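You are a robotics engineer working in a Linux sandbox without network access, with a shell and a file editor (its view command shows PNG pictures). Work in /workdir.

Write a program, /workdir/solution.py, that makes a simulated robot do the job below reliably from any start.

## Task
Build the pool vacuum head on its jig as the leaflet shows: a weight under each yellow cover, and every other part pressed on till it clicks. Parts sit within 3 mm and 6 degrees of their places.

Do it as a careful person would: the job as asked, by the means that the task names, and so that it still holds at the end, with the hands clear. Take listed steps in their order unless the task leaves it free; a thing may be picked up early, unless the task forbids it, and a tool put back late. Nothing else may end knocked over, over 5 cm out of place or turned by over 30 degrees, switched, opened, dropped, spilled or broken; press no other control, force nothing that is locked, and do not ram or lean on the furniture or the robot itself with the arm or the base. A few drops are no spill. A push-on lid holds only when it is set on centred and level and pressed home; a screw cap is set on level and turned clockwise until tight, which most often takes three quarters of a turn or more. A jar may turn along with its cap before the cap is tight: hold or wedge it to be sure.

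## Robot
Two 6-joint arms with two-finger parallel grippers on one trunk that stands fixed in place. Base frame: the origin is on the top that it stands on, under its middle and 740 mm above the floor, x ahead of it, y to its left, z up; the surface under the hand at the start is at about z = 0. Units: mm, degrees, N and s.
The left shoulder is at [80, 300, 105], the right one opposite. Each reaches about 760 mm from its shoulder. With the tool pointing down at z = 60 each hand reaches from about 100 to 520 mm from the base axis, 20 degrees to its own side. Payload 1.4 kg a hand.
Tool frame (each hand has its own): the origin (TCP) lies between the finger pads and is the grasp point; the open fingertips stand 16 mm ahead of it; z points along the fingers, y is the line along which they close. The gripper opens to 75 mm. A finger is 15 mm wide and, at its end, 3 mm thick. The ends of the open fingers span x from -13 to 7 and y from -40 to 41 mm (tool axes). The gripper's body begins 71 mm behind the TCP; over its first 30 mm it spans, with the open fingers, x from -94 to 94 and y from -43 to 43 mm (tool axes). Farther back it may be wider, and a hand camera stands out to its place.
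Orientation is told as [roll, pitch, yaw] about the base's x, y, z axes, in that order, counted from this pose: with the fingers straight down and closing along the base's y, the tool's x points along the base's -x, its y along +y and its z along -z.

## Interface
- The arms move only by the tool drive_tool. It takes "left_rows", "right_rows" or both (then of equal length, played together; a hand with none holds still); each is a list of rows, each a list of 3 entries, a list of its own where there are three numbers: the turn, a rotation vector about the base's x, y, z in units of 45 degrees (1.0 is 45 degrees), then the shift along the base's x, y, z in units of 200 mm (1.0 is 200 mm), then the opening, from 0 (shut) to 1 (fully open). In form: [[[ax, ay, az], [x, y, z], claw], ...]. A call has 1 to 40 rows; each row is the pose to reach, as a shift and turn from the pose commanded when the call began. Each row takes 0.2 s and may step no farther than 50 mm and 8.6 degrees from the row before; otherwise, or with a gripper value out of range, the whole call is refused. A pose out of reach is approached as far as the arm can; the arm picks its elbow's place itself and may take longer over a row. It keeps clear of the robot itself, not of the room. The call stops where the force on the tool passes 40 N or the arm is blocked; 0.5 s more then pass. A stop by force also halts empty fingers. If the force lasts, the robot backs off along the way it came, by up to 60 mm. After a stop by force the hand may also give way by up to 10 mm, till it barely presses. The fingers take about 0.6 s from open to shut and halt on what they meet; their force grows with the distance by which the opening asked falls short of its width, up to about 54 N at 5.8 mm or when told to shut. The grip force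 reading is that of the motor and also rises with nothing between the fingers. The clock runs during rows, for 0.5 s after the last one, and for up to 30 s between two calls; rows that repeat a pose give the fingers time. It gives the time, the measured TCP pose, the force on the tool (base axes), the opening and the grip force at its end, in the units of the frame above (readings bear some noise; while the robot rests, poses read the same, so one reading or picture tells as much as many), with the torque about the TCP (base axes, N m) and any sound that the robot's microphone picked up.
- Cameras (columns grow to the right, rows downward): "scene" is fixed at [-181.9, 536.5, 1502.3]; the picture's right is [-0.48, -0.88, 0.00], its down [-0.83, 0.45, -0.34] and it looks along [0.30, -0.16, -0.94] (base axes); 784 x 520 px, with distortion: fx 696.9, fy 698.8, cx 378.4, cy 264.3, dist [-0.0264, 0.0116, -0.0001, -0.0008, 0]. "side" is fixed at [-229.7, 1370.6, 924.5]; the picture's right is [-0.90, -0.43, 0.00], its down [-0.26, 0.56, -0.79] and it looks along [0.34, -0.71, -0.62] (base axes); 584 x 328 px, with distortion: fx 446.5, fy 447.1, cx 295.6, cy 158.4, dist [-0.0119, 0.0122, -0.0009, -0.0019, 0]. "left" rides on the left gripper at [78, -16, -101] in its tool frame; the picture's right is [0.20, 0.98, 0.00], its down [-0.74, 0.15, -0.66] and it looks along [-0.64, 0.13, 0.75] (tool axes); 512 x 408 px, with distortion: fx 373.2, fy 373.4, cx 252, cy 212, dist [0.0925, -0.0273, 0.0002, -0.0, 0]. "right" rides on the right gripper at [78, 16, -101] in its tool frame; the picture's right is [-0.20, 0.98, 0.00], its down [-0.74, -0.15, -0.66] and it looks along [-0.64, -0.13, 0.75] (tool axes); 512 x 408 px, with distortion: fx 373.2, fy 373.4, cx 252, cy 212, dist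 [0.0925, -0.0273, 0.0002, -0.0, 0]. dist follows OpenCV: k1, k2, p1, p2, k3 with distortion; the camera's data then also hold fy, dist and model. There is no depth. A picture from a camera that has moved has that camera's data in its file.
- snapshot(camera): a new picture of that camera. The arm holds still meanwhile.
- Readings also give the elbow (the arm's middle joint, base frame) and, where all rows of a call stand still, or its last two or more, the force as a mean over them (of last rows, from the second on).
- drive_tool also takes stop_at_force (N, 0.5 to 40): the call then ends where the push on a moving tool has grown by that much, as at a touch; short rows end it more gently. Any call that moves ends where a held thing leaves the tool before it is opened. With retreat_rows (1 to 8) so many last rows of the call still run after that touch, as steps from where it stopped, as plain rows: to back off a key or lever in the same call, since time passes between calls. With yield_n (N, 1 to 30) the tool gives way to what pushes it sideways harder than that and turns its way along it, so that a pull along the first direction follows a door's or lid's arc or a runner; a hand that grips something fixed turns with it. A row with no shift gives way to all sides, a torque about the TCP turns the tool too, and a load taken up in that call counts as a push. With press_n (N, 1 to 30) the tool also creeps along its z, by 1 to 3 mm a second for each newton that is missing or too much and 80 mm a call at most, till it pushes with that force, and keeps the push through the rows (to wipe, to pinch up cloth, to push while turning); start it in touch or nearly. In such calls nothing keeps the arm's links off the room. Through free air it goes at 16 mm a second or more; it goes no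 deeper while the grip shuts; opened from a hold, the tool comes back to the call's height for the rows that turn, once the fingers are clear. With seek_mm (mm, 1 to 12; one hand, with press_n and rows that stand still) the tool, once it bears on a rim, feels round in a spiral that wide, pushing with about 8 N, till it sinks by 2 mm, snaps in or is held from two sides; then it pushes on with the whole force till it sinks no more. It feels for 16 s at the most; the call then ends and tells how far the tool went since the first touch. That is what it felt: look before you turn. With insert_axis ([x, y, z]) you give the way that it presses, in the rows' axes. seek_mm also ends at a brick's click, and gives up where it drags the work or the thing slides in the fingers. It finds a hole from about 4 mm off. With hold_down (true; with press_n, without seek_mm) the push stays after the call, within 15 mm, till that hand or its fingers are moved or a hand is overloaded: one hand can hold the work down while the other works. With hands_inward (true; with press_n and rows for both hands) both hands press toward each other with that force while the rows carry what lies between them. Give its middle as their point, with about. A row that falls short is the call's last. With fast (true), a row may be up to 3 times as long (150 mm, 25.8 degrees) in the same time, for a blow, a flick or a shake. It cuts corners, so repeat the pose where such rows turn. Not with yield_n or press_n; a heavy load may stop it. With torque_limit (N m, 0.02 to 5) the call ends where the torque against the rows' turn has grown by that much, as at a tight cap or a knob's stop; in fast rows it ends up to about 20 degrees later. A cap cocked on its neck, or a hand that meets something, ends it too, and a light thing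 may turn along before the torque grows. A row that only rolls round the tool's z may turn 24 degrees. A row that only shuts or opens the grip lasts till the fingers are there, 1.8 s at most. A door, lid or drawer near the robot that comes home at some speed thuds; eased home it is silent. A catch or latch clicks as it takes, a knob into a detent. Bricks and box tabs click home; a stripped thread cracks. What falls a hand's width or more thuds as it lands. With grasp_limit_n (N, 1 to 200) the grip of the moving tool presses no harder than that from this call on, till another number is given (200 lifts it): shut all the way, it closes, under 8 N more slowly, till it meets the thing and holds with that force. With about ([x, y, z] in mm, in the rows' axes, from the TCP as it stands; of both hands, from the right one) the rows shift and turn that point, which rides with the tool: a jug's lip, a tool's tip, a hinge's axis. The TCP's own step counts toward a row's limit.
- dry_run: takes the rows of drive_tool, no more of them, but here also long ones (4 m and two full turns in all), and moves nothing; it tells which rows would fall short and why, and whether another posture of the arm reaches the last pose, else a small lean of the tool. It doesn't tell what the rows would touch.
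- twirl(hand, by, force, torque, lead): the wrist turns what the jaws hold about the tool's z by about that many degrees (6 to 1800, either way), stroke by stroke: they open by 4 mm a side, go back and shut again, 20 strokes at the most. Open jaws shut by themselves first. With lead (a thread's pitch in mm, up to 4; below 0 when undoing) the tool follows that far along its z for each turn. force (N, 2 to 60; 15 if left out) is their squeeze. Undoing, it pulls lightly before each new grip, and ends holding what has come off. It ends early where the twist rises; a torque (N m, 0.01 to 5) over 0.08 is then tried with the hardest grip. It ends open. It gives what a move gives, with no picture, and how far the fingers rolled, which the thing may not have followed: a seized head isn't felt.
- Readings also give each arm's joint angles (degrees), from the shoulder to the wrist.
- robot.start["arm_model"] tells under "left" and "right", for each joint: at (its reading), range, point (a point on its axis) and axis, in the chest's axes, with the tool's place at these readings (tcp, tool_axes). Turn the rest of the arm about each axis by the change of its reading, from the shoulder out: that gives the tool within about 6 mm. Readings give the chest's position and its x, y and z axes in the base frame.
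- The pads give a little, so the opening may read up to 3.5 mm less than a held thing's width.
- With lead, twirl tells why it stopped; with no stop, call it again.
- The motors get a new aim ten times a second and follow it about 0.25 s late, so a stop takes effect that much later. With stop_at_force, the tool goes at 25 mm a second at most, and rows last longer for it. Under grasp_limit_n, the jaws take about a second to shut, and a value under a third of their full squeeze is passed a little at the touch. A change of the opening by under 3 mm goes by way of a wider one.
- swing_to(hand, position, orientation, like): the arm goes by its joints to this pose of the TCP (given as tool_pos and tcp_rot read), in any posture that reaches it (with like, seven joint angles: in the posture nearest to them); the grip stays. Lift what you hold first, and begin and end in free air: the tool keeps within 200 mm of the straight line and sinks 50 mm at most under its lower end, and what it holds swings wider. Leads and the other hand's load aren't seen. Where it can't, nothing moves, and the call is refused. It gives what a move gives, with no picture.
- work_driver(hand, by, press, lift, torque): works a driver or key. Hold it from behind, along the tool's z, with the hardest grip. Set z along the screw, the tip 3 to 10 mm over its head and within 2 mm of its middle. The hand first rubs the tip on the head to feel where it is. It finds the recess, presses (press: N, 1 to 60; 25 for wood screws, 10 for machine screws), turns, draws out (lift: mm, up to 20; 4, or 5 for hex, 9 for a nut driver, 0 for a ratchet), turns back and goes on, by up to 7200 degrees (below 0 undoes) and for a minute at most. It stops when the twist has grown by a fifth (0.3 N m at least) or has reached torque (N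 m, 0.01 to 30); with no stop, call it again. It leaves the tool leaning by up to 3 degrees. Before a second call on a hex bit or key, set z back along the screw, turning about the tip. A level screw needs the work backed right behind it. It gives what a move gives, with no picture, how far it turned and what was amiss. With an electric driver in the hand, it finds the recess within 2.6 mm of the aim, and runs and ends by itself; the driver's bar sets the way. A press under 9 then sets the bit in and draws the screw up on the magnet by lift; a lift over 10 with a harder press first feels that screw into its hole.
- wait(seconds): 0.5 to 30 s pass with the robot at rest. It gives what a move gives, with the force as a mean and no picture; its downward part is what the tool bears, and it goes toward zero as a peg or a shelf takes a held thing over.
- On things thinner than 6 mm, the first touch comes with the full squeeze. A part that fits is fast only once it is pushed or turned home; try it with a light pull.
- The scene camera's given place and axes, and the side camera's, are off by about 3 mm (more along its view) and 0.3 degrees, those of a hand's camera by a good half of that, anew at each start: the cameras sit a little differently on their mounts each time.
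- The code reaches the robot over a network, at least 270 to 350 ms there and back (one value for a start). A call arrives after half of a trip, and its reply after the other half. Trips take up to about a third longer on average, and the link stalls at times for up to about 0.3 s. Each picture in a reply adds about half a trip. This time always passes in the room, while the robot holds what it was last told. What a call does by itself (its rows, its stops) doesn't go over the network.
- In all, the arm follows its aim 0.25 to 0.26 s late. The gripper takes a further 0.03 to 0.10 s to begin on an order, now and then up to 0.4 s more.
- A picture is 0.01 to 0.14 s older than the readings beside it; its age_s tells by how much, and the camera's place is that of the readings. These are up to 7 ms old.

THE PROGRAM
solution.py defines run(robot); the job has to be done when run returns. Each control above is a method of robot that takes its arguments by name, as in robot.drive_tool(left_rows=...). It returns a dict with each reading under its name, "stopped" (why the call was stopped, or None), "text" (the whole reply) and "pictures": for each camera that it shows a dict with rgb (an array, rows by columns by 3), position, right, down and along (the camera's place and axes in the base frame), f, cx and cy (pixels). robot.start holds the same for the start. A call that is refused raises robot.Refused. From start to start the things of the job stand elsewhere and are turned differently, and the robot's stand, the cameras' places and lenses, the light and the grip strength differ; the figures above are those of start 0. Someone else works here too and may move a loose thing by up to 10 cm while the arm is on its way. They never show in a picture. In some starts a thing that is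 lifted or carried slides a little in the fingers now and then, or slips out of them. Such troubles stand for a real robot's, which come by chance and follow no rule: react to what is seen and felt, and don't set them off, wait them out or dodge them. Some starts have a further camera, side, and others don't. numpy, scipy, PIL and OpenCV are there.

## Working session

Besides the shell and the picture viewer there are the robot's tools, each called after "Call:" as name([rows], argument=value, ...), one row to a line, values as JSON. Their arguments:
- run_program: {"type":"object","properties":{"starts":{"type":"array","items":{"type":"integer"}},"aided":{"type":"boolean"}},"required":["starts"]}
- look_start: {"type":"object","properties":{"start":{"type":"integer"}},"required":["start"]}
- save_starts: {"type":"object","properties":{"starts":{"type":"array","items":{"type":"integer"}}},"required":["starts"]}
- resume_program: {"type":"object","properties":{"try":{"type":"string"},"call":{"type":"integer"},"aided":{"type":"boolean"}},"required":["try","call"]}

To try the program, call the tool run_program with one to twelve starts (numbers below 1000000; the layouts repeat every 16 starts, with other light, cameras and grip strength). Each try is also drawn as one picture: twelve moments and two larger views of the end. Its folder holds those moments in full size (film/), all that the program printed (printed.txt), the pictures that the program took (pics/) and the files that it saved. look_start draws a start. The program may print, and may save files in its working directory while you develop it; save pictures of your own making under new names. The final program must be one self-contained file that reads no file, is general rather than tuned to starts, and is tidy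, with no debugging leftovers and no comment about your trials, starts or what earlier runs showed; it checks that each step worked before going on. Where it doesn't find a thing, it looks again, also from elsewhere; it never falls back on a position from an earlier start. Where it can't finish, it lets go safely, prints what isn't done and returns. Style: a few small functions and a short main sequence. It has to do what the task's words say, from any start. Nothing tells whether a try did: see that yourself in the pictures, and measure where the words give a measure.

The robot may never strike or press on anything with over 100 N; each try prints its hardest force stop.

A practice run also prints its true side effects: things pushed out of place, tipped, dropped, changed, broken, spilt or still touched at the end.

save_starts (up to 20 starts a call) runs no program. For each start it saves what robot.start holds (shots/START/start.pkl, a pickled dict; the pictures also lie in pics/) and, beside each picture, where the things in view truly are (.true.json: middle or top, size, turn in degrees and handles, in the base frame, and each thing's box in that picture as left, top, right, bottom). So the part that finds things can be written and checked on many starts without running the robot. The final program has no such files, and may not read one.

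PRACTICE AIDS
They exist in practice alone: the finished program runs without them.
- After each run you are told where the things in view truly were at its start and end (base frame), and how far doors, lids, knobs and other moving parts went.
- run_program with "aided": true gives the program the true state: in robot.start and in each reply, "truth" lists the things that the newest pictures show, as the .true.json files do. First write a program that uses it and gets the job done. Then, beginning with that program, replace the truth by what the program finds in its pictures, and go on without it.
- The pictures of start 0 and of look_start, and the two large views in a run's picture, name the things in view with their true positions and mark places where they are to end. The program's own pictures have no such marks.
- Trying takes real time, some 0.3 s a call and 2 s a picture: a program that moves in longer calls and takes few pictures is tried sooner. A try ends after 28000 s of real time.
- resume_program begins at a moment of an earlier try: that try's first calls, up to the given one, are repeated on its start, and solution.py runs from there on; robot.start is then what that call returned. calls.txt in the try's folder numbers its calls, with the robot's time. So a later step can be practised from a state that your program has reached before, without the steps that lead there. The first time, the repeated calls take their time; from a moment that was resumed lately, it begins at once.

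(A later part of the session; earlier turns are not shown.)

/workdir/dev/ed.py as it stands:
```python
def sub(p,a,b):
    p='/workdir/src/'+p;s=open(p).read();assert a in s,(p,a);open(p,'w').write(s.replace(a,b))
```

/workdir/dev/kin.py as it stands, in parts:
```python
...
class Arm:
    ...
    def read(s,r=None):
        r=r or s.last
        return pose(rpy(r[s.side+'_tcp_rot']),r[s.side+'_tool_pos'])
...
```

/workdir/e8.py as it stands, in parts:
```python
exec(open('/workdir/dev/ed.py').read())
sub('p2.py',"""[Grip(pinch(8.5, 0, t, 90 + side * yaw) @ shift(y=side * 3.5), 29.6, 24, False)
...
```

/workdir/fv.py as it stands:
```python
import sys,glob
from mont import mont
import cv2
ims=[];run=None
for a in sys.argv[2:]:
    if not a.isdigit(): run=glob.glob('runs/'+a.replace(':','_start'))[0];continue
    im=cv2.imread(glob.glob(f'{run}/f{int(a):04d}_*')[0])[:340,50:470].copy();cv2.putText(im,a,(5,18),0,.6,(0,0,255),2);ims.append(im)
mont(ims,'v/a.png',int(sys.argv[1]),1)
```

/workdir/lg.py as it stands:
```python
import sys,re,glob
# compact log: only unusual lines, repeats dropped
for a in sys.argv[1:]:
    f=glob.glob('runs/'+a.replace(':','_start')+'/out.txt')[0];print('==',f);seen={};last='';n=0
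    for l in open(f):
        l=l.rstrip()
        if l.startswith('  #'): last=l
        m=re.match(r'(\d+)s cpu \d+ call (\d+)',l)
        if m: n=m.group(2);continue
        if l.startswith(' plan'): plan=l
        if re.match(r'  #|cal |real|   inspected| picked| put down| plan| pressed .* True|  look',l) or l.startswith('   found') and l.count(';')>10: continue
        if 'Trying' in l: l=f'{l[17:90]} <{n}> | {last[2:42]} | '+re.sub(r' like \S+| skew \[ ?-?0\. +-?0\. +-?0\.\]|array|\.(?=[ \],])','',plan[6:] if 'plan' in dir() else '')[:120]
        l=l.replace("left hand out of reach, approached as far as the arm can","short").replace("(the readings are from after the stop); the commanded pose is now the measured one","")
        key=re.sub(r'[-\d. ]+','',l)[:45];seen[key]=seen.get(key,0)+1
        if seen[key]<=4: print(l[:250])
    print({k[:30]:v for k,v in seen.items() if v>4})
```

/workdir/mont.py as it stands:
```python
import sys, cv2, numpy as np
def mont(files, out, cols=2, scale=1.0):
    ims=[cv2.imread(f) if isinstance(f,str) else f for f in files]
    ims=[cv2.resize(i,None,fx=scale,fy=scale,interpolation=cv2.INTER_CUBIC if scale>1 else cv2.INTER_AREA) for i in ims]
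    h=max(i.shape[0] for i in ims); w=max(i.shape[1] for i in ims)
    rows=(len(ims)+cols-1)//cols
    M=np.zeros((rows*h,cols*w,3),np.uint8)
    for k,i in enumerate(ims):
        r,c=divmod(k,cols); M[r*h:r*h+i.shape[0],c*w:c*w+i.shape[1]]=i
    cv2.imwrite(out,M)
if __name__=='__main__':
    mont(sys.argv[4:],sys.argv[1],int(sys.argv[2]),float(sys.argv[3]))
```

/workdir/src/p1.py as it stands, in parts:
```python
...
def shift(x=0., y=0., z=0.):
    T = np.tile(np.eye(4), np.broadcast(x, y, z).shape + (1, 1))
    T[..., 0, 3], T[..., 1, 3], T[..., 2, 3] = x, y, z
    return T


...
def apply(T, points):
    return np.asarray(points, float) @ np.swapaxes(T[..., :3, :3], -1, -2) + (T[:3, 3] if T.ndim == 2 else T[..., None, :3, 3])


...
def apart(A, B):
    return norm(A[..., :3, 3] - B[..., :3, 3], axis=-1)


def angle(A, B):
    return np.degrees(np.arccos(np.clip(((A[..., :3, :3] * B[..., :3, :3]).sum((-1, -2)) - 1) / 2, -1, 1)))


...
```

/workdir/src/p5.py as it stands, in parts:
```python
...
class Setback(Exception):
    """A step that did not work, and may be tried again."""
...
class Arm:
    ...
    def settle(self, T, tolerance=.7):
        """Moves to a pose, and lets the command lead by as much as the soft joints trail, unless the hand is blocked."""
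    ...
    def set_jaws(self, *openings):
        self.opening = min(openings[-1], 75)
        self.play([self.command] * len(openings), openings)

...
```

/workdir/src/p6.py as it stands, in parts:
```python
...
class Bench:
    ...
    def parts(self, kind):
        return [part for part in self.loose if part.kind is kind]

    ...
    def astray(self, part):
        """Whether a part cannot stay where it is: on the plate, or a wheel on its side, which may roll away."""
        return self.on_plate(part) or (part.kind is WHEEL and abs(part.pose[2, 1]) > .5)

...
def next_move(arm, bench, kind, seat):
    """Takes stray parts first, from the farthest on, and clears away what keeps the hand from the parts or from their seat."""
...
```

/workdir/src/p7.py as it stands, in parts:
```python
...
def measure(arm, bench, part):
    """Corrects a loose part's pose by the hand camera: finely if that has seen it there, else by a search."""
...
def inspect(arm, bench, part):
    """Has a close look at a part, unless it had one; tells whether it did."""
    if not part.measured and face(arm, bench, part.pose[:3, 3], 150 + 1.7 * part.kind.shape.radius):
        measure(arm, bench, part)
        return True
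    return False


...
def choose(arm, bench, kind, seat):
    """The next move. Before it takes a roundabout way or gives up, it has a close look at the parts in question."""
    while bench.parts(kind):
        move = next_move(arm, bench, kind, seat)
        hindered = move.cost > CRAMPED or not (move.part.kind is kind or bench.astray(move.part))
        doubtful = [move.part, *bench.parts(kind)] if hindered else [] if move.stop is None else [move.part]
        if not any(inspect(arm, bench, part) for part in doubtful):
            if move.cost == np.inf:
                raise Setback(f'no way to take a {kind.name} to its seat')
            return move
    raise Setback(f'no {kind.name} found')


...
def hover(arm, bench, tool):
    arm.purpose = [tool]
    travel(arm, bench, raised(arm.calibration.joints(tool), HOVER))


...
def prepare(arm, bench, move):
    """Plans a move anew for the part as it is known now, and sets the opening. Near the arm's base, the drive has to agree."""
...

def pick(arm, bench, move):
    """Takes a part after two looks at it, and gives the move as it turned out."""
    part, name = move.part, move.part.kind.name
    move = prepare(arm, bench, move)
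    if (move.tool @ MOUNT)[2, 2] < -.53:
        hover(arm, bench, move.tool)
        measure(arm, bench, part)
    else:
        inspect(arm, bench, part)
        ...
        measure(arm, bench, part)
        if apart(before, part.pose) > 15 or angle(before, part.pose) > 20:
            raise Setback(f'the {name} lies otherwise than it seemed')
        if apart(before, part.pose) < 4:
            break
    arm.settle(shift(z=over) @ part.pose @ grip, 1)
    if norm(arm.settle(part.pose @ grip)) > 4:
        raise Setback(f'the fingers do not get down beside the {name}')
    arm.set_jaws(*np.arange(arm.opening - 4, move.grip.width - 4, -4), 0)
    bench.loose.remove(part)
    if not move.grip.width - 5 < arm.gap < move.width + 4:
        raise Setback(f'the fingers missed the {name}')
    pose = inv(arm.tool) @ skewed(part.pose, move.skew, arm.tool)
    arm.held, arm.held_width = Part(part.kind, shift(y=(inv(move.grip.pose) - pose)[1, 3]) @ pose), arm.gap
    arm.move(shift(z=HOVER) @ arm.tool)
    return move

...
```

```bash
cd /workdir; cat > e.py <<'E'
exec(open('/workdir/dev/ed.py').read())
sub('p7.py','''    """The next move. Before it takes a roundabout way or gives up, it has a close look at the parts in question."""
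    while bench.parts(kind):
        move = next_move(arm, bench, kind, seat)
        hindered = move.cost > CRAMPED or not (move.part.kind is kind or bench.astray(move.part))
''','''    """The next move. Before it takes a roundabout way or gives up, it has a close look at the parts in question."""
    while bench.parts(kind):
        move = next_move(arm, bench, kind, seat)
        if move.cost < np.inf and bench.astray(move.part):
            return move
        hindered = move.cost > CRAMPED or move.part.kind is not kind
''')
s=open('src/p7.py').read()
a=s.index('def pick(');b=s.index("    arm.set_jaws(*np.arange(arm.opening - 4")
s=s[:a]+'''def close_in(arm, bench, move):
    """Brings the fingertips just over a part and looks, till it is where it was thought to be; gives the move as it turns out."""
    part, planned_for = move.part, None
    for attempt in range(4):
        if planned_for is None:
            move, planned_for = prepare(arm, bench, move), part.pose
            hover(arm, bench, move.tool)
            over = shift(z=apply(part.pose, part.kind.shape.points)[:, 2].max() + 8 - apply(move.tool, [0, 0, 16])[2])
        arm.settle(over @ move.tool, 1)
        before = part.pose
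        measure(arm, bench, part)
        move.tool = part.pose @ inv(before) @ move.tool
        if apart(planned_for, part.pose) > 15 or angle(planned_for, part.pose) > 20:
            planned_for = None
        elif apart(before, part.pose) < 4 + 2 * attempt:
            arm.settle(over @ move.tool, 1)
            return move
    raise Setback(f'the {part.kind.name} lies otherwise than it seemed')


def pick(arm, bench, move):
    """Takes a part after two looks at it, and gives the move as it turned out."""
    part, name = move.part, move.part.kind.name
    move = prepare(arm, bench, move)
    if (move.tool @ MOUNT)[2, 2] < -.53:
        hover(arm, bench, move.tool)
        measure(arm, bench, part)
    else:
        inspect(arm, bench, part)
    move = close_in(arm, bench, move)
    if norm(arm.settle(move.tool)) > 4:
        raise Setback(f'the fingers do not get down beside the {name}')
'''+s[b:]
open('src/p7.py','w').write(s)
E
python e.py; grep -n "move.tool" src/p7.py | wc -l; sed -n '/^def pick/,/^def landing/p' src/p7.py; cat t31.py
```

```text
12
def pick(arm, bench, move):
    """Takes a part after two looks at it, and gives the move as it turned out."""
    part, name = move.part, move.part.kind.name
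    move = prepare(arm, bench, move)
    if (move.tool @ MOUNT)[2, 2] < -.53:
        hover(arm, bench, move.tool)
        measure(arm, bench, part)
    else:
        inspect(arm, bench, part)
    move = close_in(arm, bench, move)
    if norm(arm.settle(move.tool)) > 4:
        raise Setback(f'the fingers do not get down beside the {name}')
    arm.set_jaws(*np.arange(arm.opening - 4, move.grip.width - 4, -4), 0)
    bench.loose.remove(part)
    if not move.grip.width - 5 < arm.gap < move.width + 4:
        raise Setback(f'the fingers missed the {name}')
    pose = inv(arm.tool) @ skewed(part.pose, move.skew, arm.tool)
    arm.held, arm.held_width = Part(part.kind, shift(y=(inv(move.grip.pose) - pose)[1, 3]) @ pose), arm.gap
    arm.move(shift(z=HOVER) @ arm.tool)
    return move


def landing(arm, bench, poses, steadiness=0):
from t16 import *
def true_bench(s,rng=None):
    arm,B=fake(s);T=json.load(open(f'shots/{s-16}/pics/000_scene.true.json'));T=T if isinstance(T,list) else T['things']
    C=np.array([t['centre'][:2] for t in T if 'wheel' in t['name'] or 'weight' in t['name']],float);pairs=[]
    for p in B.loose:
        d=norm(C-p.pose[:2,3],axis=1)
        if d.min()<32 and p.kind in KINDS[:3]: pairs.append((p.pose[:2,3],C[d.argmin()]))
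    a,b=map(np.array,zip(*pairs));z=lambda v:(v-v.mean(0))@[1,1j];th=np.degrees(np.angle((z(b)*z(a).conj()).sum()))
    M=shift(*a.mean(0))@turn(z=-th)@shift(*-b.mean(0))
    e=Calibration.USUAL.copy()
    if rng: e+=rng.normal(size=17)*Calibration.SPREAD*np.r_[.3,.3,.5,.5,.5,0,np.ones(11)]
    arm.calibration=Calibration(e);arm.calibration.stand=M@arm.calibration.stand
    return arm,B
def dry(arm,B):
    out=[]
    for k in KINDS:
        out.append(k.name[:3])
        for seat in k.seats:
            S=B.plate@shift(*seat);o=''
            for n in range(6*bool(B.parts(k))):
                m=next_move(arm,B,k,S)
                if m.cost==np.inf: o+='FAIL'+str([p.pose[:2,3].round().tolist() for p in B.loose if p.kind is k]);break
                o+=('' if m.part.kind is k else m.part.kind.name[:3])+'%.0f'%m.cost;j3=arm.calibration.joints(m.tool)[2]
                if j3<42: o+='[J%d]'%j3
                if (m.tool@MOUNT)[2,2]>-.53:
                    try: q=viewpoint(arm,B,m.part.pose[:3,3],150+1.7*m.part.kind.shape.radius);el=np.degrees(np.arcsin(-(forward(q)@MOUNT)[2,2]));o+='<e%d,J%d>'%(el,q[2]) if el<45 or q[2]<45 else ''
                    except Setback: o+='NOVIEW'
                if m.stop is None: B.loose.remove(m.part);B.seated.append(Part(k,S));break
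                m.part.pose=m.stop;o+='(%d%s,%d)>'%(m.skew[2],'L'*bool(m.skew[0]),m.grip.width)
            out.append(o)
    return ' '.join(out)
if __name__=='__main__':
  for s in map(int,sys.argv[1:]):
    t=time.time();o=dry(*true_bench(s%100,np.random.default_rng(s) if s>100 else None));print(s%100-16,'%.0fs'%(time.time()-t),o,flush=True)
```

Call:
run_program(starts=[93,99,59,58,50,57])

```text
start 93: the program ran to its end; ended at 1606 s after 810 calls; force stops 0; side effects: none; picture: runs/029_start93/film.png
truly, at the start (base frame, mm): steel weight middle [432.0, 121.0, 7.0], turned -23.0 degrees; steel weight middle [162.0, -73.0, 7.0], turned -95.0 degrees; steel weight middle [271.0, 40.0, 7.0], turned 31.0 degrees; steel weight middle [476.0, -3.0, 7.0], turned 70.0 degrees; vacuum wheel middle [434.0, 457.0, 18.0], turned 65.0 degrees; vacuum wheel middle [120.0, 391.0, 18.0], turned -71.0 degrees; vacuum wheel middle [356.0, 577.0, 18.0], turned -21.0 degrees; vacuum wheel middle [164.0, 678.0, 18.0], turned 22.0 degrees; vacuum wheel middle [526.0, 575.0, 18.0], turned -75.0 degrees; vacuum wheel middle [263.0, 565.0, 19.0], turned 9.0 degrees; vacuum wheel middle [66.0, 492.0, 18.0], turned 46.0 degrees; vacuum wheel middle [318.0, 869.0, 18.0], turned 123.0 degrees; weight cover middle [422.0, 233.0, 9.0], turned -145.0 degrees; weight cover middle [420.0, -93.0, 9.0], turned 178.0 degrees; weight cover middle [177.0, 3.0, 9.0], turned 99.0 degrees; weight cover middle [355.0, 55.0, 9.0], turned 3.0 degrees
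truly, at the end (base frame, mm): steel weight middle [264.0, 424.0, 32.0], turned 90.0 degrees; steel weight middle [264.0, 276.0, 32.0], turned -90.0 degrees; steel weight middle [264.0, 214.0, 32.0], turned 90.0 degrees; steel weight middle [265.0, 487.0, 32.0], turned 90.0 degrees; vacuum wheel middle [207.0, 205.0, 34.0], turned 90.0 degrees; vacuum wheel middle [207.0, 495.0, 34.0], turned 90.0 degrees; vacuum wheel middle [323.0, 400.0, 34.0], turned -90.0 degrees; vacuum wheel middle [323.0, 495.0, 34.0], turned -90.0 degrees; vacuum wheel middle [207.0, 300.0, 34.0], turned -90.0 degrees; vacuum wheel middle [323.0, 300.0, 34.0], turned -90.0 degrees; vacuum wheel middle [323.0, 205.0, 34.0], turned -90.0 degrees; vacuum wheel middle [207.0, 400.0, 34.0], turned 90.0 degrees; weight cover middle [265.0, 424.0, 34.0], turned -90.0 degrees; weight cover middle [265.0, 486.0, 34.0], turned -90.0 degrees; weight cover middle [265.0, 276.0, 34.0], turned 90.0 degrees; weight cover middle [265.0, 214.0, 34.0], turned 90.0 degrees
1606s The vacuum head is built.

start 99: the program ran to its end; ended at 1591 s after 832 calls; force stops 0; side effects: none; picture: runs/029_start99/film.png
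truly, at the start (base frame, mm): steel weight middle [144.0, 62.0, 7.0], turned 140.0 degrees; steel weight middle [231.0, 28.0, 7.0], turned 143.0 degrees; steel weight middle [340.0, 94.0, 7.0], turned -140.0 degrees; steel weight middle [197.0, -76.0, 7.0], turned -18.0 degrees; vacuum wheel middle [348.0, 787.0, 18.0], turned -76.0 degrees; vacuum wheel middle [290.0, 573.0, 18.0], turned -45.0 degrees; vacuum wheel middle [141.0, 648.0, 18.0], turned 11.0 degrees; vacuum wheel middle [106.0, 513.0, 18.0], turned -78.0 degrees; vacuum wheel middle [109.0, 764.0, 18.0], turned 117.0 degrees; vacuum wheel middle [530.0, 562.0, 14.0], turned -114.0 degrees; vacuum wheel middle [416.0, 329.0, 18.0], turned -173.0 degrees; vacuum wheel middle [560.0, 738.0, 14.0], turned 163.0 degrees; weight cover middle [411.0, 228.0, 9.0], turned 101.0 degrees; weight cover middle [422.0, 97.0, 9.0], turned 158.0 degrees; weight cover middle [406.0, -74.0, 9.0], turned -135.0 degrees; weight cover middle [531.0, 45.0, 9.0], turned 100.0 degrees
truly, at the end (base frame, mm): steel weight middle [265.0, 487.0, 32.0], turned 90.0 degrees; steel weight middle [265.0, 276.0, 32.0], turned -90.0 degrees; steel weight middle [265.0, 214.0, 32.0], turned -90.0 degrees; steel weight middle [265.0, 424.0, 32.0], turned 90.0 degrees; vacuum wheel middle [207.0, 495.0, 34.0], turned -90.0 degrees; vacuum wheel middle [323.0, 301.0, 34.0], turned -90.0 degrees; vacuum wheel middle [323.0, 496.0, 34.0], turned -90.0 degrees; vacuum wheel middle [323.0, 401.0, 34.0], turned -89.0 degrees; vacuum wheel middle [207.0, 400.0, 34.0], turned 90.0 degrees; vacuum wheel middle [207.0, 205.0, 34.0], turned -90.0 degrees; vacuum wheel middle [207.0, 300.0, 34.0], turned 90.0 degrees; vacuum wheel middle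 [323.0, 206.0, 34.0], turned 90.0 degrees; weight cover middle [265.0, 215.0, 34.0], turned 90.0 degrees; weight cover middle [265.0, 277.0, 34.0], turned 90.0 degrees; weight cover middle [265.0, 425.0, 34.0], turned -90.0 degrees; weight cover middle [265.0, 487.0, 34.0], turned 90.0 degrees
1591s The vacuum head is built.

start 59: the program ran to its end; ended at 1537 s after 855 calls; force stops 0; side effects: none; picture: runs/029_start59/film.png
truly, at the start (base frame, mm): steel weight middle [198.0, -49.0, 7.0], turned 100.0 degrees; steel weight middle [284.0, -19.0, 7.0], turned 83.0 degrees; steel weight middle [584.0, 44.0, 7.0], turned 105.0 degrees; steel weight middle [117.0, 188.0, 7.0], turned 147.0 degrees; vacuum wheel middle [124.0, 742.0, 18.0], turned 144.0 degrees; vacuum wheel middle [260.0, 841.0, 18.0], turned -130.0 degrees; vacuum wheel middle [185.0, 578.0, 14.0], turned 0.0 degrees; vacuum wheel middle [38.0, 511.0, 18.0], turned -163.0 degrees; vacuum wheel middle [236.0, 693.0, 27.0], turned 42.0 degrees; vacuum wheel middle [348.0, 572.0, 18.0], turned -154.0 degrees; vacuum wheel middle [589.0, 606.0, 18.0], turned 78.0 degrees; vacuum wheel middle [396.0, 785.0, 18.0], turned -88.0 degrees; weight cover middle [431.0, 290.0, 9.0], turned -16.0 degrees; weight cover middle [429.0, 208.0, 9.0], turned -94.0 degrees; weight cover middle [268.0, 91.0, 9.0], turned -70.0 degrees; weight cover middle [411.0, 50.0, 9.0], turned 88.0 degrees
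truly, at the end (base frame, mm): steel weight middle [265.0, 214.0, 32.0], turned 90.0 degrees; steel weight middle [265.0, 276.0, 32.0], turned 90.0 degrees; steel weight middle [265.0, 423.0, 32.0], turned -90.0 degrees; vacuum wheel middle [323.0, 400.0, 34.0], turned 91.0 degrees; vacuum wheel middle [207.0, 494.0, 34.0], turned 90.0 degrees; vacuum wheel middle [323.0, 300.0, 34.0], turned -89.0 degrees; vacuum wheel middle [323.0, 205.0, 34.0], turned 90.0 degrees; vacuum wheel middle [207.0, 204.0, 34.0], turned 91.0 degrees; vacuum wheel middle [323.0, 495.0, 34.0], turned 91.0 degrees; vacuum wheel middle [207.0, 399.0, 34.0], turned 91.0 degrees; vacuum wheel middle [207.0, 299.0, 34.0], turned -90.0 degrees; weight cover middle [265.0, 276.0, 34.0], turned 90.0 degrees; weight cover middle [265.0, 424.0, 34.0], turned -90.0 degrees; weight cover middle [265.0, 214.0, 34.0], turned -90.0 degrees; weight cover middle [265.0, 486.0, 34.0], turned 90.0 degrees; hose cuff middle [251.0, 349.0, 60.0], turned -1.0 degrees
1537s The vacuum head is built.

start 58: the program ran to its end; ended at 2052 s after 1064 calls; force stops 0; side effects: none; picture: runs/029_start58/film.png
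truly, at the start (base frame, mm): steel weight middle [253.0, -56.0, 7.0], turned 8.0 degrees; steel weight middle [57.0, 112.0, 7.0], turned 43.0 degrees; steel weight middle [439.0, 359.0, 7.0], turned -172.0 degrees; steel weight middle [134.0, 101.0, 7.0], turned -139.0 degrees; vacuum wheel middle [524.0, 578.0, 18.0], turned 153.0 degrees; vacuum wheel middle [305.0, 571.0, 18.0], turned -169.0 degrees; vacuum wheel middle [179.0, 721.0, 14.0], turned 129.0 degrees; vacuum wheel middle [530.0, 681.0, 18.0], turned -167.0 degrees; vacuum wheel middle [172.0, 625.0, 18.0], turned 113.0 degrees; vacuum wheel middle [124.0, 742.0, 18.0], turned -105.0 degrees; vacuum wheel middle [346.0, 665.0, 27.0], turned 119.0 degrees; vacuum wheel middle [381.0, 837.0, 18.0], turned 163.0 degrees; weight cover middle [427.0, 115.0, 9.0], turned -135.0 degrees; weight cover middle [258.0, 65.0, 9.0], turned -179.0 degrees; weight cover middle [568.0, 27.0, 9.0], turned -40.0 degrees; weight cover middle [395.0, -26.0, 9.0], turned 15.0 degrees
truly, at the end (base frame, mm): steel weight middle [264.0, 425.0, 32.0], turned 90.0 degrees; steel weight middle [264.0, 277.0, 32.0], turned 90.0 degrees; steel weight middle [264.0, 487.0, 32.0], turned 90.0 degrees; steel weight middle [264.0, 214.0, 32.0], turned -90.0 degrees; vacuum wheel middle [206.0, 401.0, 34.0], turned -90.0 degrees; vacuum wheel middle [322.0, 206.0, 34.0], turned 91.0 degrees; vacuum wheel middle [322.0, 496.0, 34.0], turned -90.0 degrees; vacuum wheel middle [206.0, 496.0, 34.0], turned 90.0 degrees; vacuum wheel middle [322.0, 301.0, 34.0], turned 90.0 degrees; vacuum wheel middle [206.0, 206.0, 34.0], turned 90.0 degrees; vacuum wheel middle [322.0, 401.0, 34.0], turned 90.0 degrees; vacuum wheel middle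 [206.0, 301.0, 34.0], turned 90.0 degrees; weight cover middle [264.0, 277.0, 34.0], turned -90.0 degrees; weight cover middle [264.0, 215.0, 34.0], turned -90.0 degrees; weight cover middle [264.0, 487.0, 34.0], turned 90.0 degrees; weight cover middle [264.0, 425.0, 34.0], turned 90.0 degrees
2052s The vacuum head is built.

start 50: the program ran to its end; ended at 1908 s after 892 calls; force stops 0; side effects: none; picture: runs/029_start50/film.png
truly, at the start (base frame, mm): steel weight middle [186.0, 28.0, 7.0], turned 81.0 degrees; steel weight middle [259.0, -53.0, 7.0], turned 127.0 degrees; steel weight middle [600.0, 17.0, 7.0], turned -68.0 degrees; steel weight middle [262.0, 73.0, 7.0], turned -89.0 degrees; vacuum wheel middle [486.0, 805.0, 18.0], turned -174.0 degrees; vacuum wheel middle [310.0, 560.0, 18.0], turned -89.0 degrees; vacuum wheel middle [504.0, 672.0, 18.0], turned -160.0 degrees; vacuum wheel middle [111.0, 506.0, 18.0], turned 0.0 degrees; vacuum wheel middle [383.0, 805.0, 18.0], turned -133.0 degrees; vacuum wheel middle [405.0, 346.0, 18.0], turned -66.0 degrees; vacuum wheel middle [161.0, 641.0, 18.0], turned -59.0 degrees; vacuum wheel middle [165.0, 745.0, 18.0], turned -164.0 degrees; weight cover middle [411.0, 235.0, 9.0], turned -97.0 degrees; weight cover middle [378.0, -76.0, 9.0], turned -43.0 degrees; weight cover middle [361.0, 97.0, 9.0], turned -106.0 degrees; weight cover middle [403.0, 18.0, 9.0], turned -83.0 degrees
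truly, at the end (base frame, mm): steel weight middle [264.0, 276.0, 32.0], turned 90.0 degrees; steel weight middle [264.0, 423.0, 32.0], turned -90.0 degrees; steel weight middle [264.0, 213.0, 32.0], turned -90.0 degrees; vacuum wheel middle [207.0, 399.0, 34.0], turned -90.0 degrees; vacuum wheel middle [323.0, 399.0, 34.0], turned -90.0 degrees; vacuum wheel middle [207.0, 494.0, 34.0], turned 90.0 degrees; vacuum wheel middle [323.0, 204.0, 34.0], turned -90.0 degrees; vacuum wheel middle [207.0, 299.0, 34.0], turned 90.0 degrees; vacuum wheel middle [323.0, 299.0, 34.0], turned -90.0 degrees; vacuum wheel middle [323.0, 494.0, 34.0], turned -90.0 degrees; vacuum wheel middle [207.0, 204.0, 34.0], turned 90.0 degrees; weight cover middle [265.0, 213.0, 34.0], turned -90.0 degrees; weight cover middle [265.0, 485.0, 34.0], turned -90.0 degrees; weight cover middle [265.0, 275.0, 34.0], turned -90.0 degrees; weight cover middle [265.0, 423.0, 34.0], turned -90.0 degrees; hose cuff middle [251.0, 349.0, 60.0], turned 179.0 degrees
1908s Not fitted: 1 x handle

start 57: the program ran to its end; ended at 1770 s after 933 calls; force stops 0; side effects: none; picture: runs/029_start57/film.png
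truly, at the start (base frame, mm): steel weight middle [360.0, 2.0, 7.0], turned -20.0 degrees; steel weight middle [124.0, 92.0, 7.0], turned -29.0 degrees; steel weight middle [356.0, 103.0, 7.0], turned 164.0 degrees; steel weight middle [187.0, 1.0, 7.0], turned 143.0 degrees; vacuum wheel middle [178.0, 687.0, 18.0], turned 51.0 degrees; vacuum wheel middle [509.0, 777.0, 18.0], turned 108.0 degrees; vacuum wheel middle [343.0, 666.0, 27.0], turned -40.0 degrees; vacuum wheel middle [182.0, 612.0, 18.0], turned -70.0 degrees; vacuum wheel middle [288.0, 841.0, 18.0], turned 37.0 degrees; vacuum wheel middle [502.0, 630.0, 18.0], turned 12.0 degrees; vacuum wheel middle [273.0, 766.0, 18.0], turned -123.0 degrees; vacuum wheel middle [322.0, 587.0, 14.0], turned -63.0 degrees; weight cover middle [426.0, 241.0, 9.0], turned 31.0 degrees; weight cover middle [224.0, 85.0, 9.0], turned 89.0 degrees; weight cover middle [431.0, 124.0, 9.0], turned -87.0 degrees; weight cover middle [581.0, 31.0, 9.0], turned -158.0 degrees
truly, at the end (base frame, mm): steel weight middle [264.0, 424.0, 32.0], turned 90.0 degrees; steel weight middle [264.0, 487.0, 32.0], turned 90.0 degrees; steel weight middle [264.0, 276.0, 32.0], turned -90.0 degrees; vacuum wheel middle [322.0, 496.0, 34.0], turned -90.0 degrees; vacuum wheel middle [206.0, 496.0, 34.0], turned 90.0 degrees; vacuum wheel middle [322.0, 401.0, 34.0], turned -90.0 degrees; vacuum wheel middle [322.0, 301.0, 34.0], turned -90.0 degrees; vacuum wheel middle [206.0, 206.0, 34.0], turned 91.0 degrees; vacuum wheel middle [206.0, 401.0, 34.0], turned -90.0 degrees; vacuum wheel middle [206.0, 301.0, 34.0], turned -90.0 degrees; vacuum wheel middle [322.0, 206.0, 34.0], turned -90.0 degrees; weight cover middle [264.0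, 425.0, 34.0], turned 90.0 degrees; weight cover middle [264.0, 215.0, 34.0], turned 90.0 degrees; weight cover middle [264.0, 277.0, 34.0], turned -90.0 degrees; weight cover middle [264.0, 487.0, 34.0], turned -90.0 degrees; hose cuff middle [250.0, 351.0, 60.0], turned 66.0 degrees
1770s The vacuum head is built.
```

```bash
cd /workdir; python lg.py 029:93 029:99 029:59 029:58 029:50 029:57
```

```text
== runs/029_start93/out.txt
   found cov [334 115   9] 1.08;
  dry 274 6 every row is in reach
  dry 569 5 left hand would fall short: row 5 (row 5: the arm would meet the robot's body; short by 46.0 mm and 0.0 degrees; no clear posture reaches the last pose from here)
  dry 570 5 left hand would fall short: row 4, 5 (row 4: the arm would meet the robot's body; short by 3.0 mm and 0.0 degrees; no clear posture reaches the last pose from here)
  dry 571 7 left hand would fall short: row 7 (row 7: the arm would meet the robot's body; short by 47.0 mm and 0.0 degrees; no clear posture reaches the last pose from here)
  dry 572 6 left hand would fall short: row 6 (row 6: the arm would meet the robot's body; short by 35.0 mm and 0.0 degrees; no clear posture reaches the last pose from here)
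  dry 573 11 left hand would fall short: row 10, 11 (row 10: the arm would meet the robot's body; short by 8.0 mm and 1.0 degrees; no clear posture reaches the last pose from here)
  dry 574 5 left hand would fall short: row 4, 5 (row 4: the arm would meet the robot's body; short by 7.0 mm and 0.0 degrees; no clear posture reaches the last pose from here)
  dry 575 6 every row is in reach
  dry 578 5 every row is in reach
  call 585 {'stopped': 'stopped in row 6 (left hand): the held thing left the tool; the commanded pose is now the measured one'} F [0.2, 0.5, -1.3] at [124.5, 397.4, 40.9]
stopped in row 6 (left hand): the held thing left the tool; the commanded <566> | #581 m_whe 0.75/5 [-0.3 -0.1 -0.2] [ 0.  | wheel at [115 398  19] cost 18 w 38 q [-73 -27 147  60  91  36] stop (([290,  36,  19]), ([0, 0, 1]))
   found whe [115 395  19] 0.80;
  dry 592 8 left hand would fall short: row 8 (row 8: the arm would meet the robot's body; short by 35.0 mm and 0.0 degrees; no clear posture reaches the last pose from here; it does
  dry 593 5 left hand would fall short: row 4, 5 (row 4: the arm would meet the robot's body; short by 14.0 mm and 3.0 degrees; no clear posture reaches the last pose from here)
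  dry 598 8 every row is in reach
the wheel cannot be taken as it lies. <627> | #630 m_whe 0.88/4 [ 1.3  0.1 -3.8] [-65. | wheel at [339  90  18] cost 2 w 14 q [38 24 93 59 89 -7] stop None
!! The vacuum head is built.
{'dryeveryrowisinreach': 5, 'drylefthandwouldfallshort:row(': 7, 'drylefthandwouldfallshort:row,': 5}
== runs/029_start99/out.txt
   found whe [541 766  15] 0.85;
!! The vacuum head is built.
{}
== runs/029_start59/out.txt
  dry 111 18 left hand would fall short: row 11, 18 (row 11: joint 4 at its end (1 is at the shoulder); short by 42.0 mm and 262.0 degrees; no clear posture reaches the last pose from
  dry 112 16 every row is in reach
  dry 116 8 left hand would fall short: row 7, 8 (row 7: the arm would meet the robot's body; short by 22.0 mm and 2.0 degrees; no clear posture reaches the last pose from here)
  dry 117 10 left hand would fall short: row 9, 10 (row 9: the arm would meet the robot's body; short by 18.0 mm and 1.0 degrees; no clear posture reaches the last pose from here)
  dry 118 8 left hand would fall short: row 7, 8 (row 7: the arm would meet the robot's body; short by 8.0 mm and 1.0 degrees; no clear posture reaches the last pose from here)
  dry 119 5 every row is in reach
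  call 622 {'heard': 'pop'} F [0.3, -0.1, -0.1] at [208.0, 396.6, 59.0]
the wheel does not sit in its seat. <579> | #599 seat (0.81 0.83) 0.81/2 [-0. -0.  0 | wheel at [591 605  19] cost 7 w 14 q [-40  55  56  31  47 -42] stop None
  dry 629 5 every row is in reach
  dry 632 5 every row is in reach
  call 640 {'heard': 'snap'} F [0.6, -1.6, 1.8] at [201.6, 393.2, 58.6]
  call 641 {'heard': 'pop'} F [-1.4, 0.3, -1.7] at [201.6, 392.8, 103.0]
!! The vacuum head is built.
{}
== runs/029_start58/out.txt
   found whe [157 736  15] 0.89;
  dry 107 19 left hand would fall short: row 16 (row 16: joint 4 at its end (1 is at the shoulder); short by 51.0 mm and 324.0 degrees; another posture of the arm reaches the last pos
  dry 111 5 every row is in reach
   not seated weight [  0. -74.   7.]
the weight does not sit in its seat. <106> | #137 check 0.90/1 [-1.1 -0.2  2.1] [-0.2 | weight at [ 57 120   7] cost 1 w 28 q [ 83  -8 136  52  90  36] stop None
  call 615 {} F [10.1, -2.1, 26.5] at [208.0, 301.3, 53.4]
 pressed wheel False [-2.   0.2 -1.8] lead [ 1.7  1.1 -0.5] lags 0.6 0.4 -0.1 -0.1 -0.3 -0.2 -0.1 -0.3 -0.2 -0.2 0.3 0.3 -0.6 -0.3 0.5 0.1 -0.2 -0.1 -0.3 0.2 0.8 2.1 3.3 W 4.7 5.4 6.4 7.6
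  call 647 {} F [9.6, -0.4, 26.7] at [207.4, 300.1, 53.4]
 pressed wheel False [-2.6 -0.5 -1.5] lead [ 1.2  0.1 -0.5] lags 0.1 0.5 -0.1 -0.4 -0.2 -0.1 -0.2 -0.5 -0.7 -0.2 0.2 -0.1 -0.1 -0.4 0.2 0.2 0.3 0.1 0.0 -0.3 1.0 2.3 3.6 W 4.7 5.3 6.6 7.9
  call 678 {} F [11.1, -0.1, 25.6] at [208.2, 301.2, 53.5]
 pressed wheel False [-1.8  0.6 -0.8] lead [ 1.8  1.1 -0.4] lags 0.3 -0.1 -0.0 -0.3 0.4 0.2 0.0 -0.3 0.2 0.3 0.1 0.1 0.3 0.0 -0.2 0.5 0.7 0.6 0.3 0.3 1.5 2.8 4.2 W 5.0 6.1 7.1
the wheel does not go home. <568> | #651 seat (0.79 0.78) 0.79/2 [-0.  -0.   | wheel at [378 841  19] cost 7 w 14 q [-58  53  56  30  98   9] stop None
the wheel is not where it was seen. <784> | #787 m_whe 0.20/4 [ 9.8 26.2  1.6] [ 12. | wheel at [289  36  17] cost 2 w 14 q [48 29 87 64 90  3] stop None
   found whe [312  67  15] 0.91;
the wheel is not where it was seen. <900> | #903 m_whe 0.17/4 [-19.1  26.9   0.5] [  | wheel at [341  89  18] cost 2 w 14 q [ 44  21  98  61  90 -76] stop None
   found whe [307 109  15] 0.93;
!! The vacuum head is built.
{}
== runs/029_start50/out.txt
the wheel is not where it was seen. <538> | #540 m_whe 0.18/4 [-22.5  11.1  -0.9] [  | wheel at [328  75  19] cost 5 w 14 q [33 21 98 61 90 78] stop None
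   found whe [301 100  15] 0.97;
the handle cannot be taken as it lies. <801> | #803 m_han 0.69/17 [ -2.9  13.6 -23.3] [ | handle at [488 635  37] cost 48 w 28 skew [ -0   0 -13] q [-33  37  75  41 101  76] stop (([290,  36,  68]), ([0, 0, 1])
no way to take a handle to its seat. <806> | #803 m_han 0.69/17 [ -2.9  13.6 -23.3] [ | handle at [485 649  14] cost inf w 28 q [-19 106  17 179 162  61] stop None
no way to take a handle to its seat. <809> | #803 m_han 0.69/17 [ -2.9  13.6 -23.3] [ | handle at [485 649  14] cost inf w 28 q [-19 106  17 179 162  61] stop None
no way to take a handle to its seat. <812> | #803 m_han 0.69/17 [ -2.9  13.6 -23.3] [ | handle at [485 649  14] cost inf w 28 q [-19 106  17 179 162  61] stop None
no way to take a handle to its seat. <815> | #803 m_han 0.69/17 [ -2.9  13.6 -23.3] [ | handle at [485 649  14] cost inf w 28 q [-19 106  17 179 162  61] stop None
!! Not fitted: 1 x handle
{'nowaytotakeahandletoitsseat<>|': 29}
== runs/029_start57/out.txt
  call 861 {'heard': 'pop'} F [0.2, -1.2, 1.3] at [325.1, 349.8, 141.4]
the handle does not sit in its seat. <820> | #836 seat (0.67 0.69) 0.67/2 [0.  0.1 0. | handle at [292  37  68] cost 10 w 28 q [34 12 97 69 75 97] stop None
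  call 880 {'heard': 'snap'} F [0.0, -1.2, -0.1] at [315.5, 349.4, 137.8]
  call 881 {'heard': 'pop'} F [-1.6, -1.8, -2.6] at [315.2, 349.8, 181.9]
 pressed handle False [ 0.8 -4.  20.5] lead [-0.1 -1.1 -0.5] lags 0.3 0.2 0.4 0.8 0.2 1.3 2.4 3.7 W 4.9
!! The vacuum head is built.
{}
```

```bash
cd /workdir; grep -n "han" runs/029_start50/out.txt | cut -c1-230 | head -20; grep -n "han" runs/019_start34/out.txt | cut -c1-230 | head -12; ls runs/029_start50/f*han*; python fv.py 2 029:50 $(ls runs/029_start50/f*han*.jpg | sed 's/.*\/f0*\([0-9]*\)_.*/\1/' | head -4)
```

```text
1:   found cov [367  96   9] 0.91; cov [387 -78   9] 0.91; wei [609  16   7] 0.90; cov [409  15   9] 0.88; wei [268  71   7] 0.86; wei [268 -56   7] 0.83; cov [416 234   9] 0.81; wei [193  24   7] 0.81; hos [417 451  34] 0.61; whe
3:  #23 m_han 0.45/12 [ 7.3  4.6 -0.2] [-0.1 36.2  0. ]
4:   inspected handle [488. 635.  37.] q [-39.  16.  85.  45.  91. 110.]
198: plan handle at [488. 635.  37.] like 0.55 cost 48 w 28 skew [ -0.   0. -13.] q [-33.  37.  75.  41. 101.  76.] stop (array([290.,  36.,  68.]), array([0., 0., 1.]))
199:  #803 m_han 0.69/17 [ -2.9  13.6 -23.3] [11.6  5.   2.3]
201:!! Trying again: the handle cannot be taken as it lies.
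203: plan handle at [485. 649.  14.] like 0.55 cost inf w 28 skew [-0.  0.  0.] q [-19. 106.  17. 179. 162.  61.] stop None
204:!! Trying again: no way to take a handle to its seat.
206: plan handle at [485. 649.  14.] like 0.55 cost inf w 28 skew [-0.  0.  0.] q [-19. 106.  17. 179. 162.  61.] stop None
207:!! Trying again: no way to take a handle to its seat.
209: plan handle at [485. 649.  14.] like 0.55 cost inf w 28 skew [-0.  0.  0.] q [-19. 106.  17. 179. 162.  61.] stop None
210:!! Trying again: no way to take a handle to its seat.
212: plan handle at [485. 649.  14.] like 0.55 cost inf w 28 skew [-0.  0.  0.] q [-19. 106.  17. 179. 162.  61.] stop None
213:!! Trying again: no way to take a handle to its seat.
215: plan handle at [485. 649.  14.] like 0.55 cost inf w 28 skew [-0.  0.  0.] q [-19. 106.  17. 179. 162.  61.] stop None
216:!! Trying again: no way to take a handle to its seat.
218: plan handle at [485. 649.  14.] like 0.55 cost inf w 28 skew [-0.  0.  0.] q [-19. 106.  17. 179. 162.  61.] stop None
219:!! Trying again: no way to take a handle to its seat.
221: plan handle at [485. 649.  14.] like 0.55 cost inf w 28 skew [-0.  0.  0.] q [-19. 106.  17. 179. 162.  61.] stop None
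222:!! Trying again: no way to take a handle to its seat.
1:   found wei [594  29   7] 0.87; cov [406 244   9] 0.86; wei [258  84   7] 0.85; wei [255 -41   7] 0.85; cov [398  28   9] 0.84; cov [356 108   9] 0.82; wei [184  40   7] 0.82; cov [373 -64   9] 0.78; whe [379 812  19] 0.70; whe
3:  #23 m_han 0.63/12 [-2.3  2.8 -0.6] [-15.6  30.3  -0.4]
4:   inspected handle [479. 659.  14.] q [-39.  19.  86.  40.  92. 112.]
42:!! Trying again: the weight lies otherwise than it seemed.
153:  call 579 {'left hand out of reach, approached as far as the arm can': "row 16 (row 16: the arm would meet the robot's body; short by 3.0 mm and 0.0 degrees)"} F [2.0, -2.7, -1.1] at [208.7, 300.5, 59.6]
200: plan handle at [479. 659.  14.] like 0.60 cost 104 w 28 skew [  0.   0. -26.] q [-33.  39.  78.  38. 110.  57.] stop (array([303.,  48.,  68.]), array([0., 0., 1.]))
201:  #768 m_han 0.53/17 [0.3 0.4 1.4] [ 0.5 -0.4  0.2]
202: picked handle at [479. 659.  15.] like 0.60 cost 104 w 28 skew [  0.   0. -26.] q [-33.  39.  78.  38. 110.  57.] stop (array([303.,  48.,  68.]), array([0., 0., 1.])) gap 28.1
204:  #794 m_han 0.78/12 [ 0.3  0.9 -1.9] [  -1.3   -0.9 -170.1]
205:   inspected handle [303.  49.  68.] q [50.  8. 78. 80. 91. 95.]
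207: plan handle at [303.  49.  68.] like 1.00 cost 9 w 28 skew [ 0. -0.  0.] q [ 31.  10.  99.  68.  75. 101.] stop None
208:  #796 m_han 0.75/5 [-0.8 -2.1 -1.1] [-1.9 -0.2 -0.1]
runs/029_start50/f0023_m_han.jpg
runs/029_start50/f0803_m_han.jpg
```

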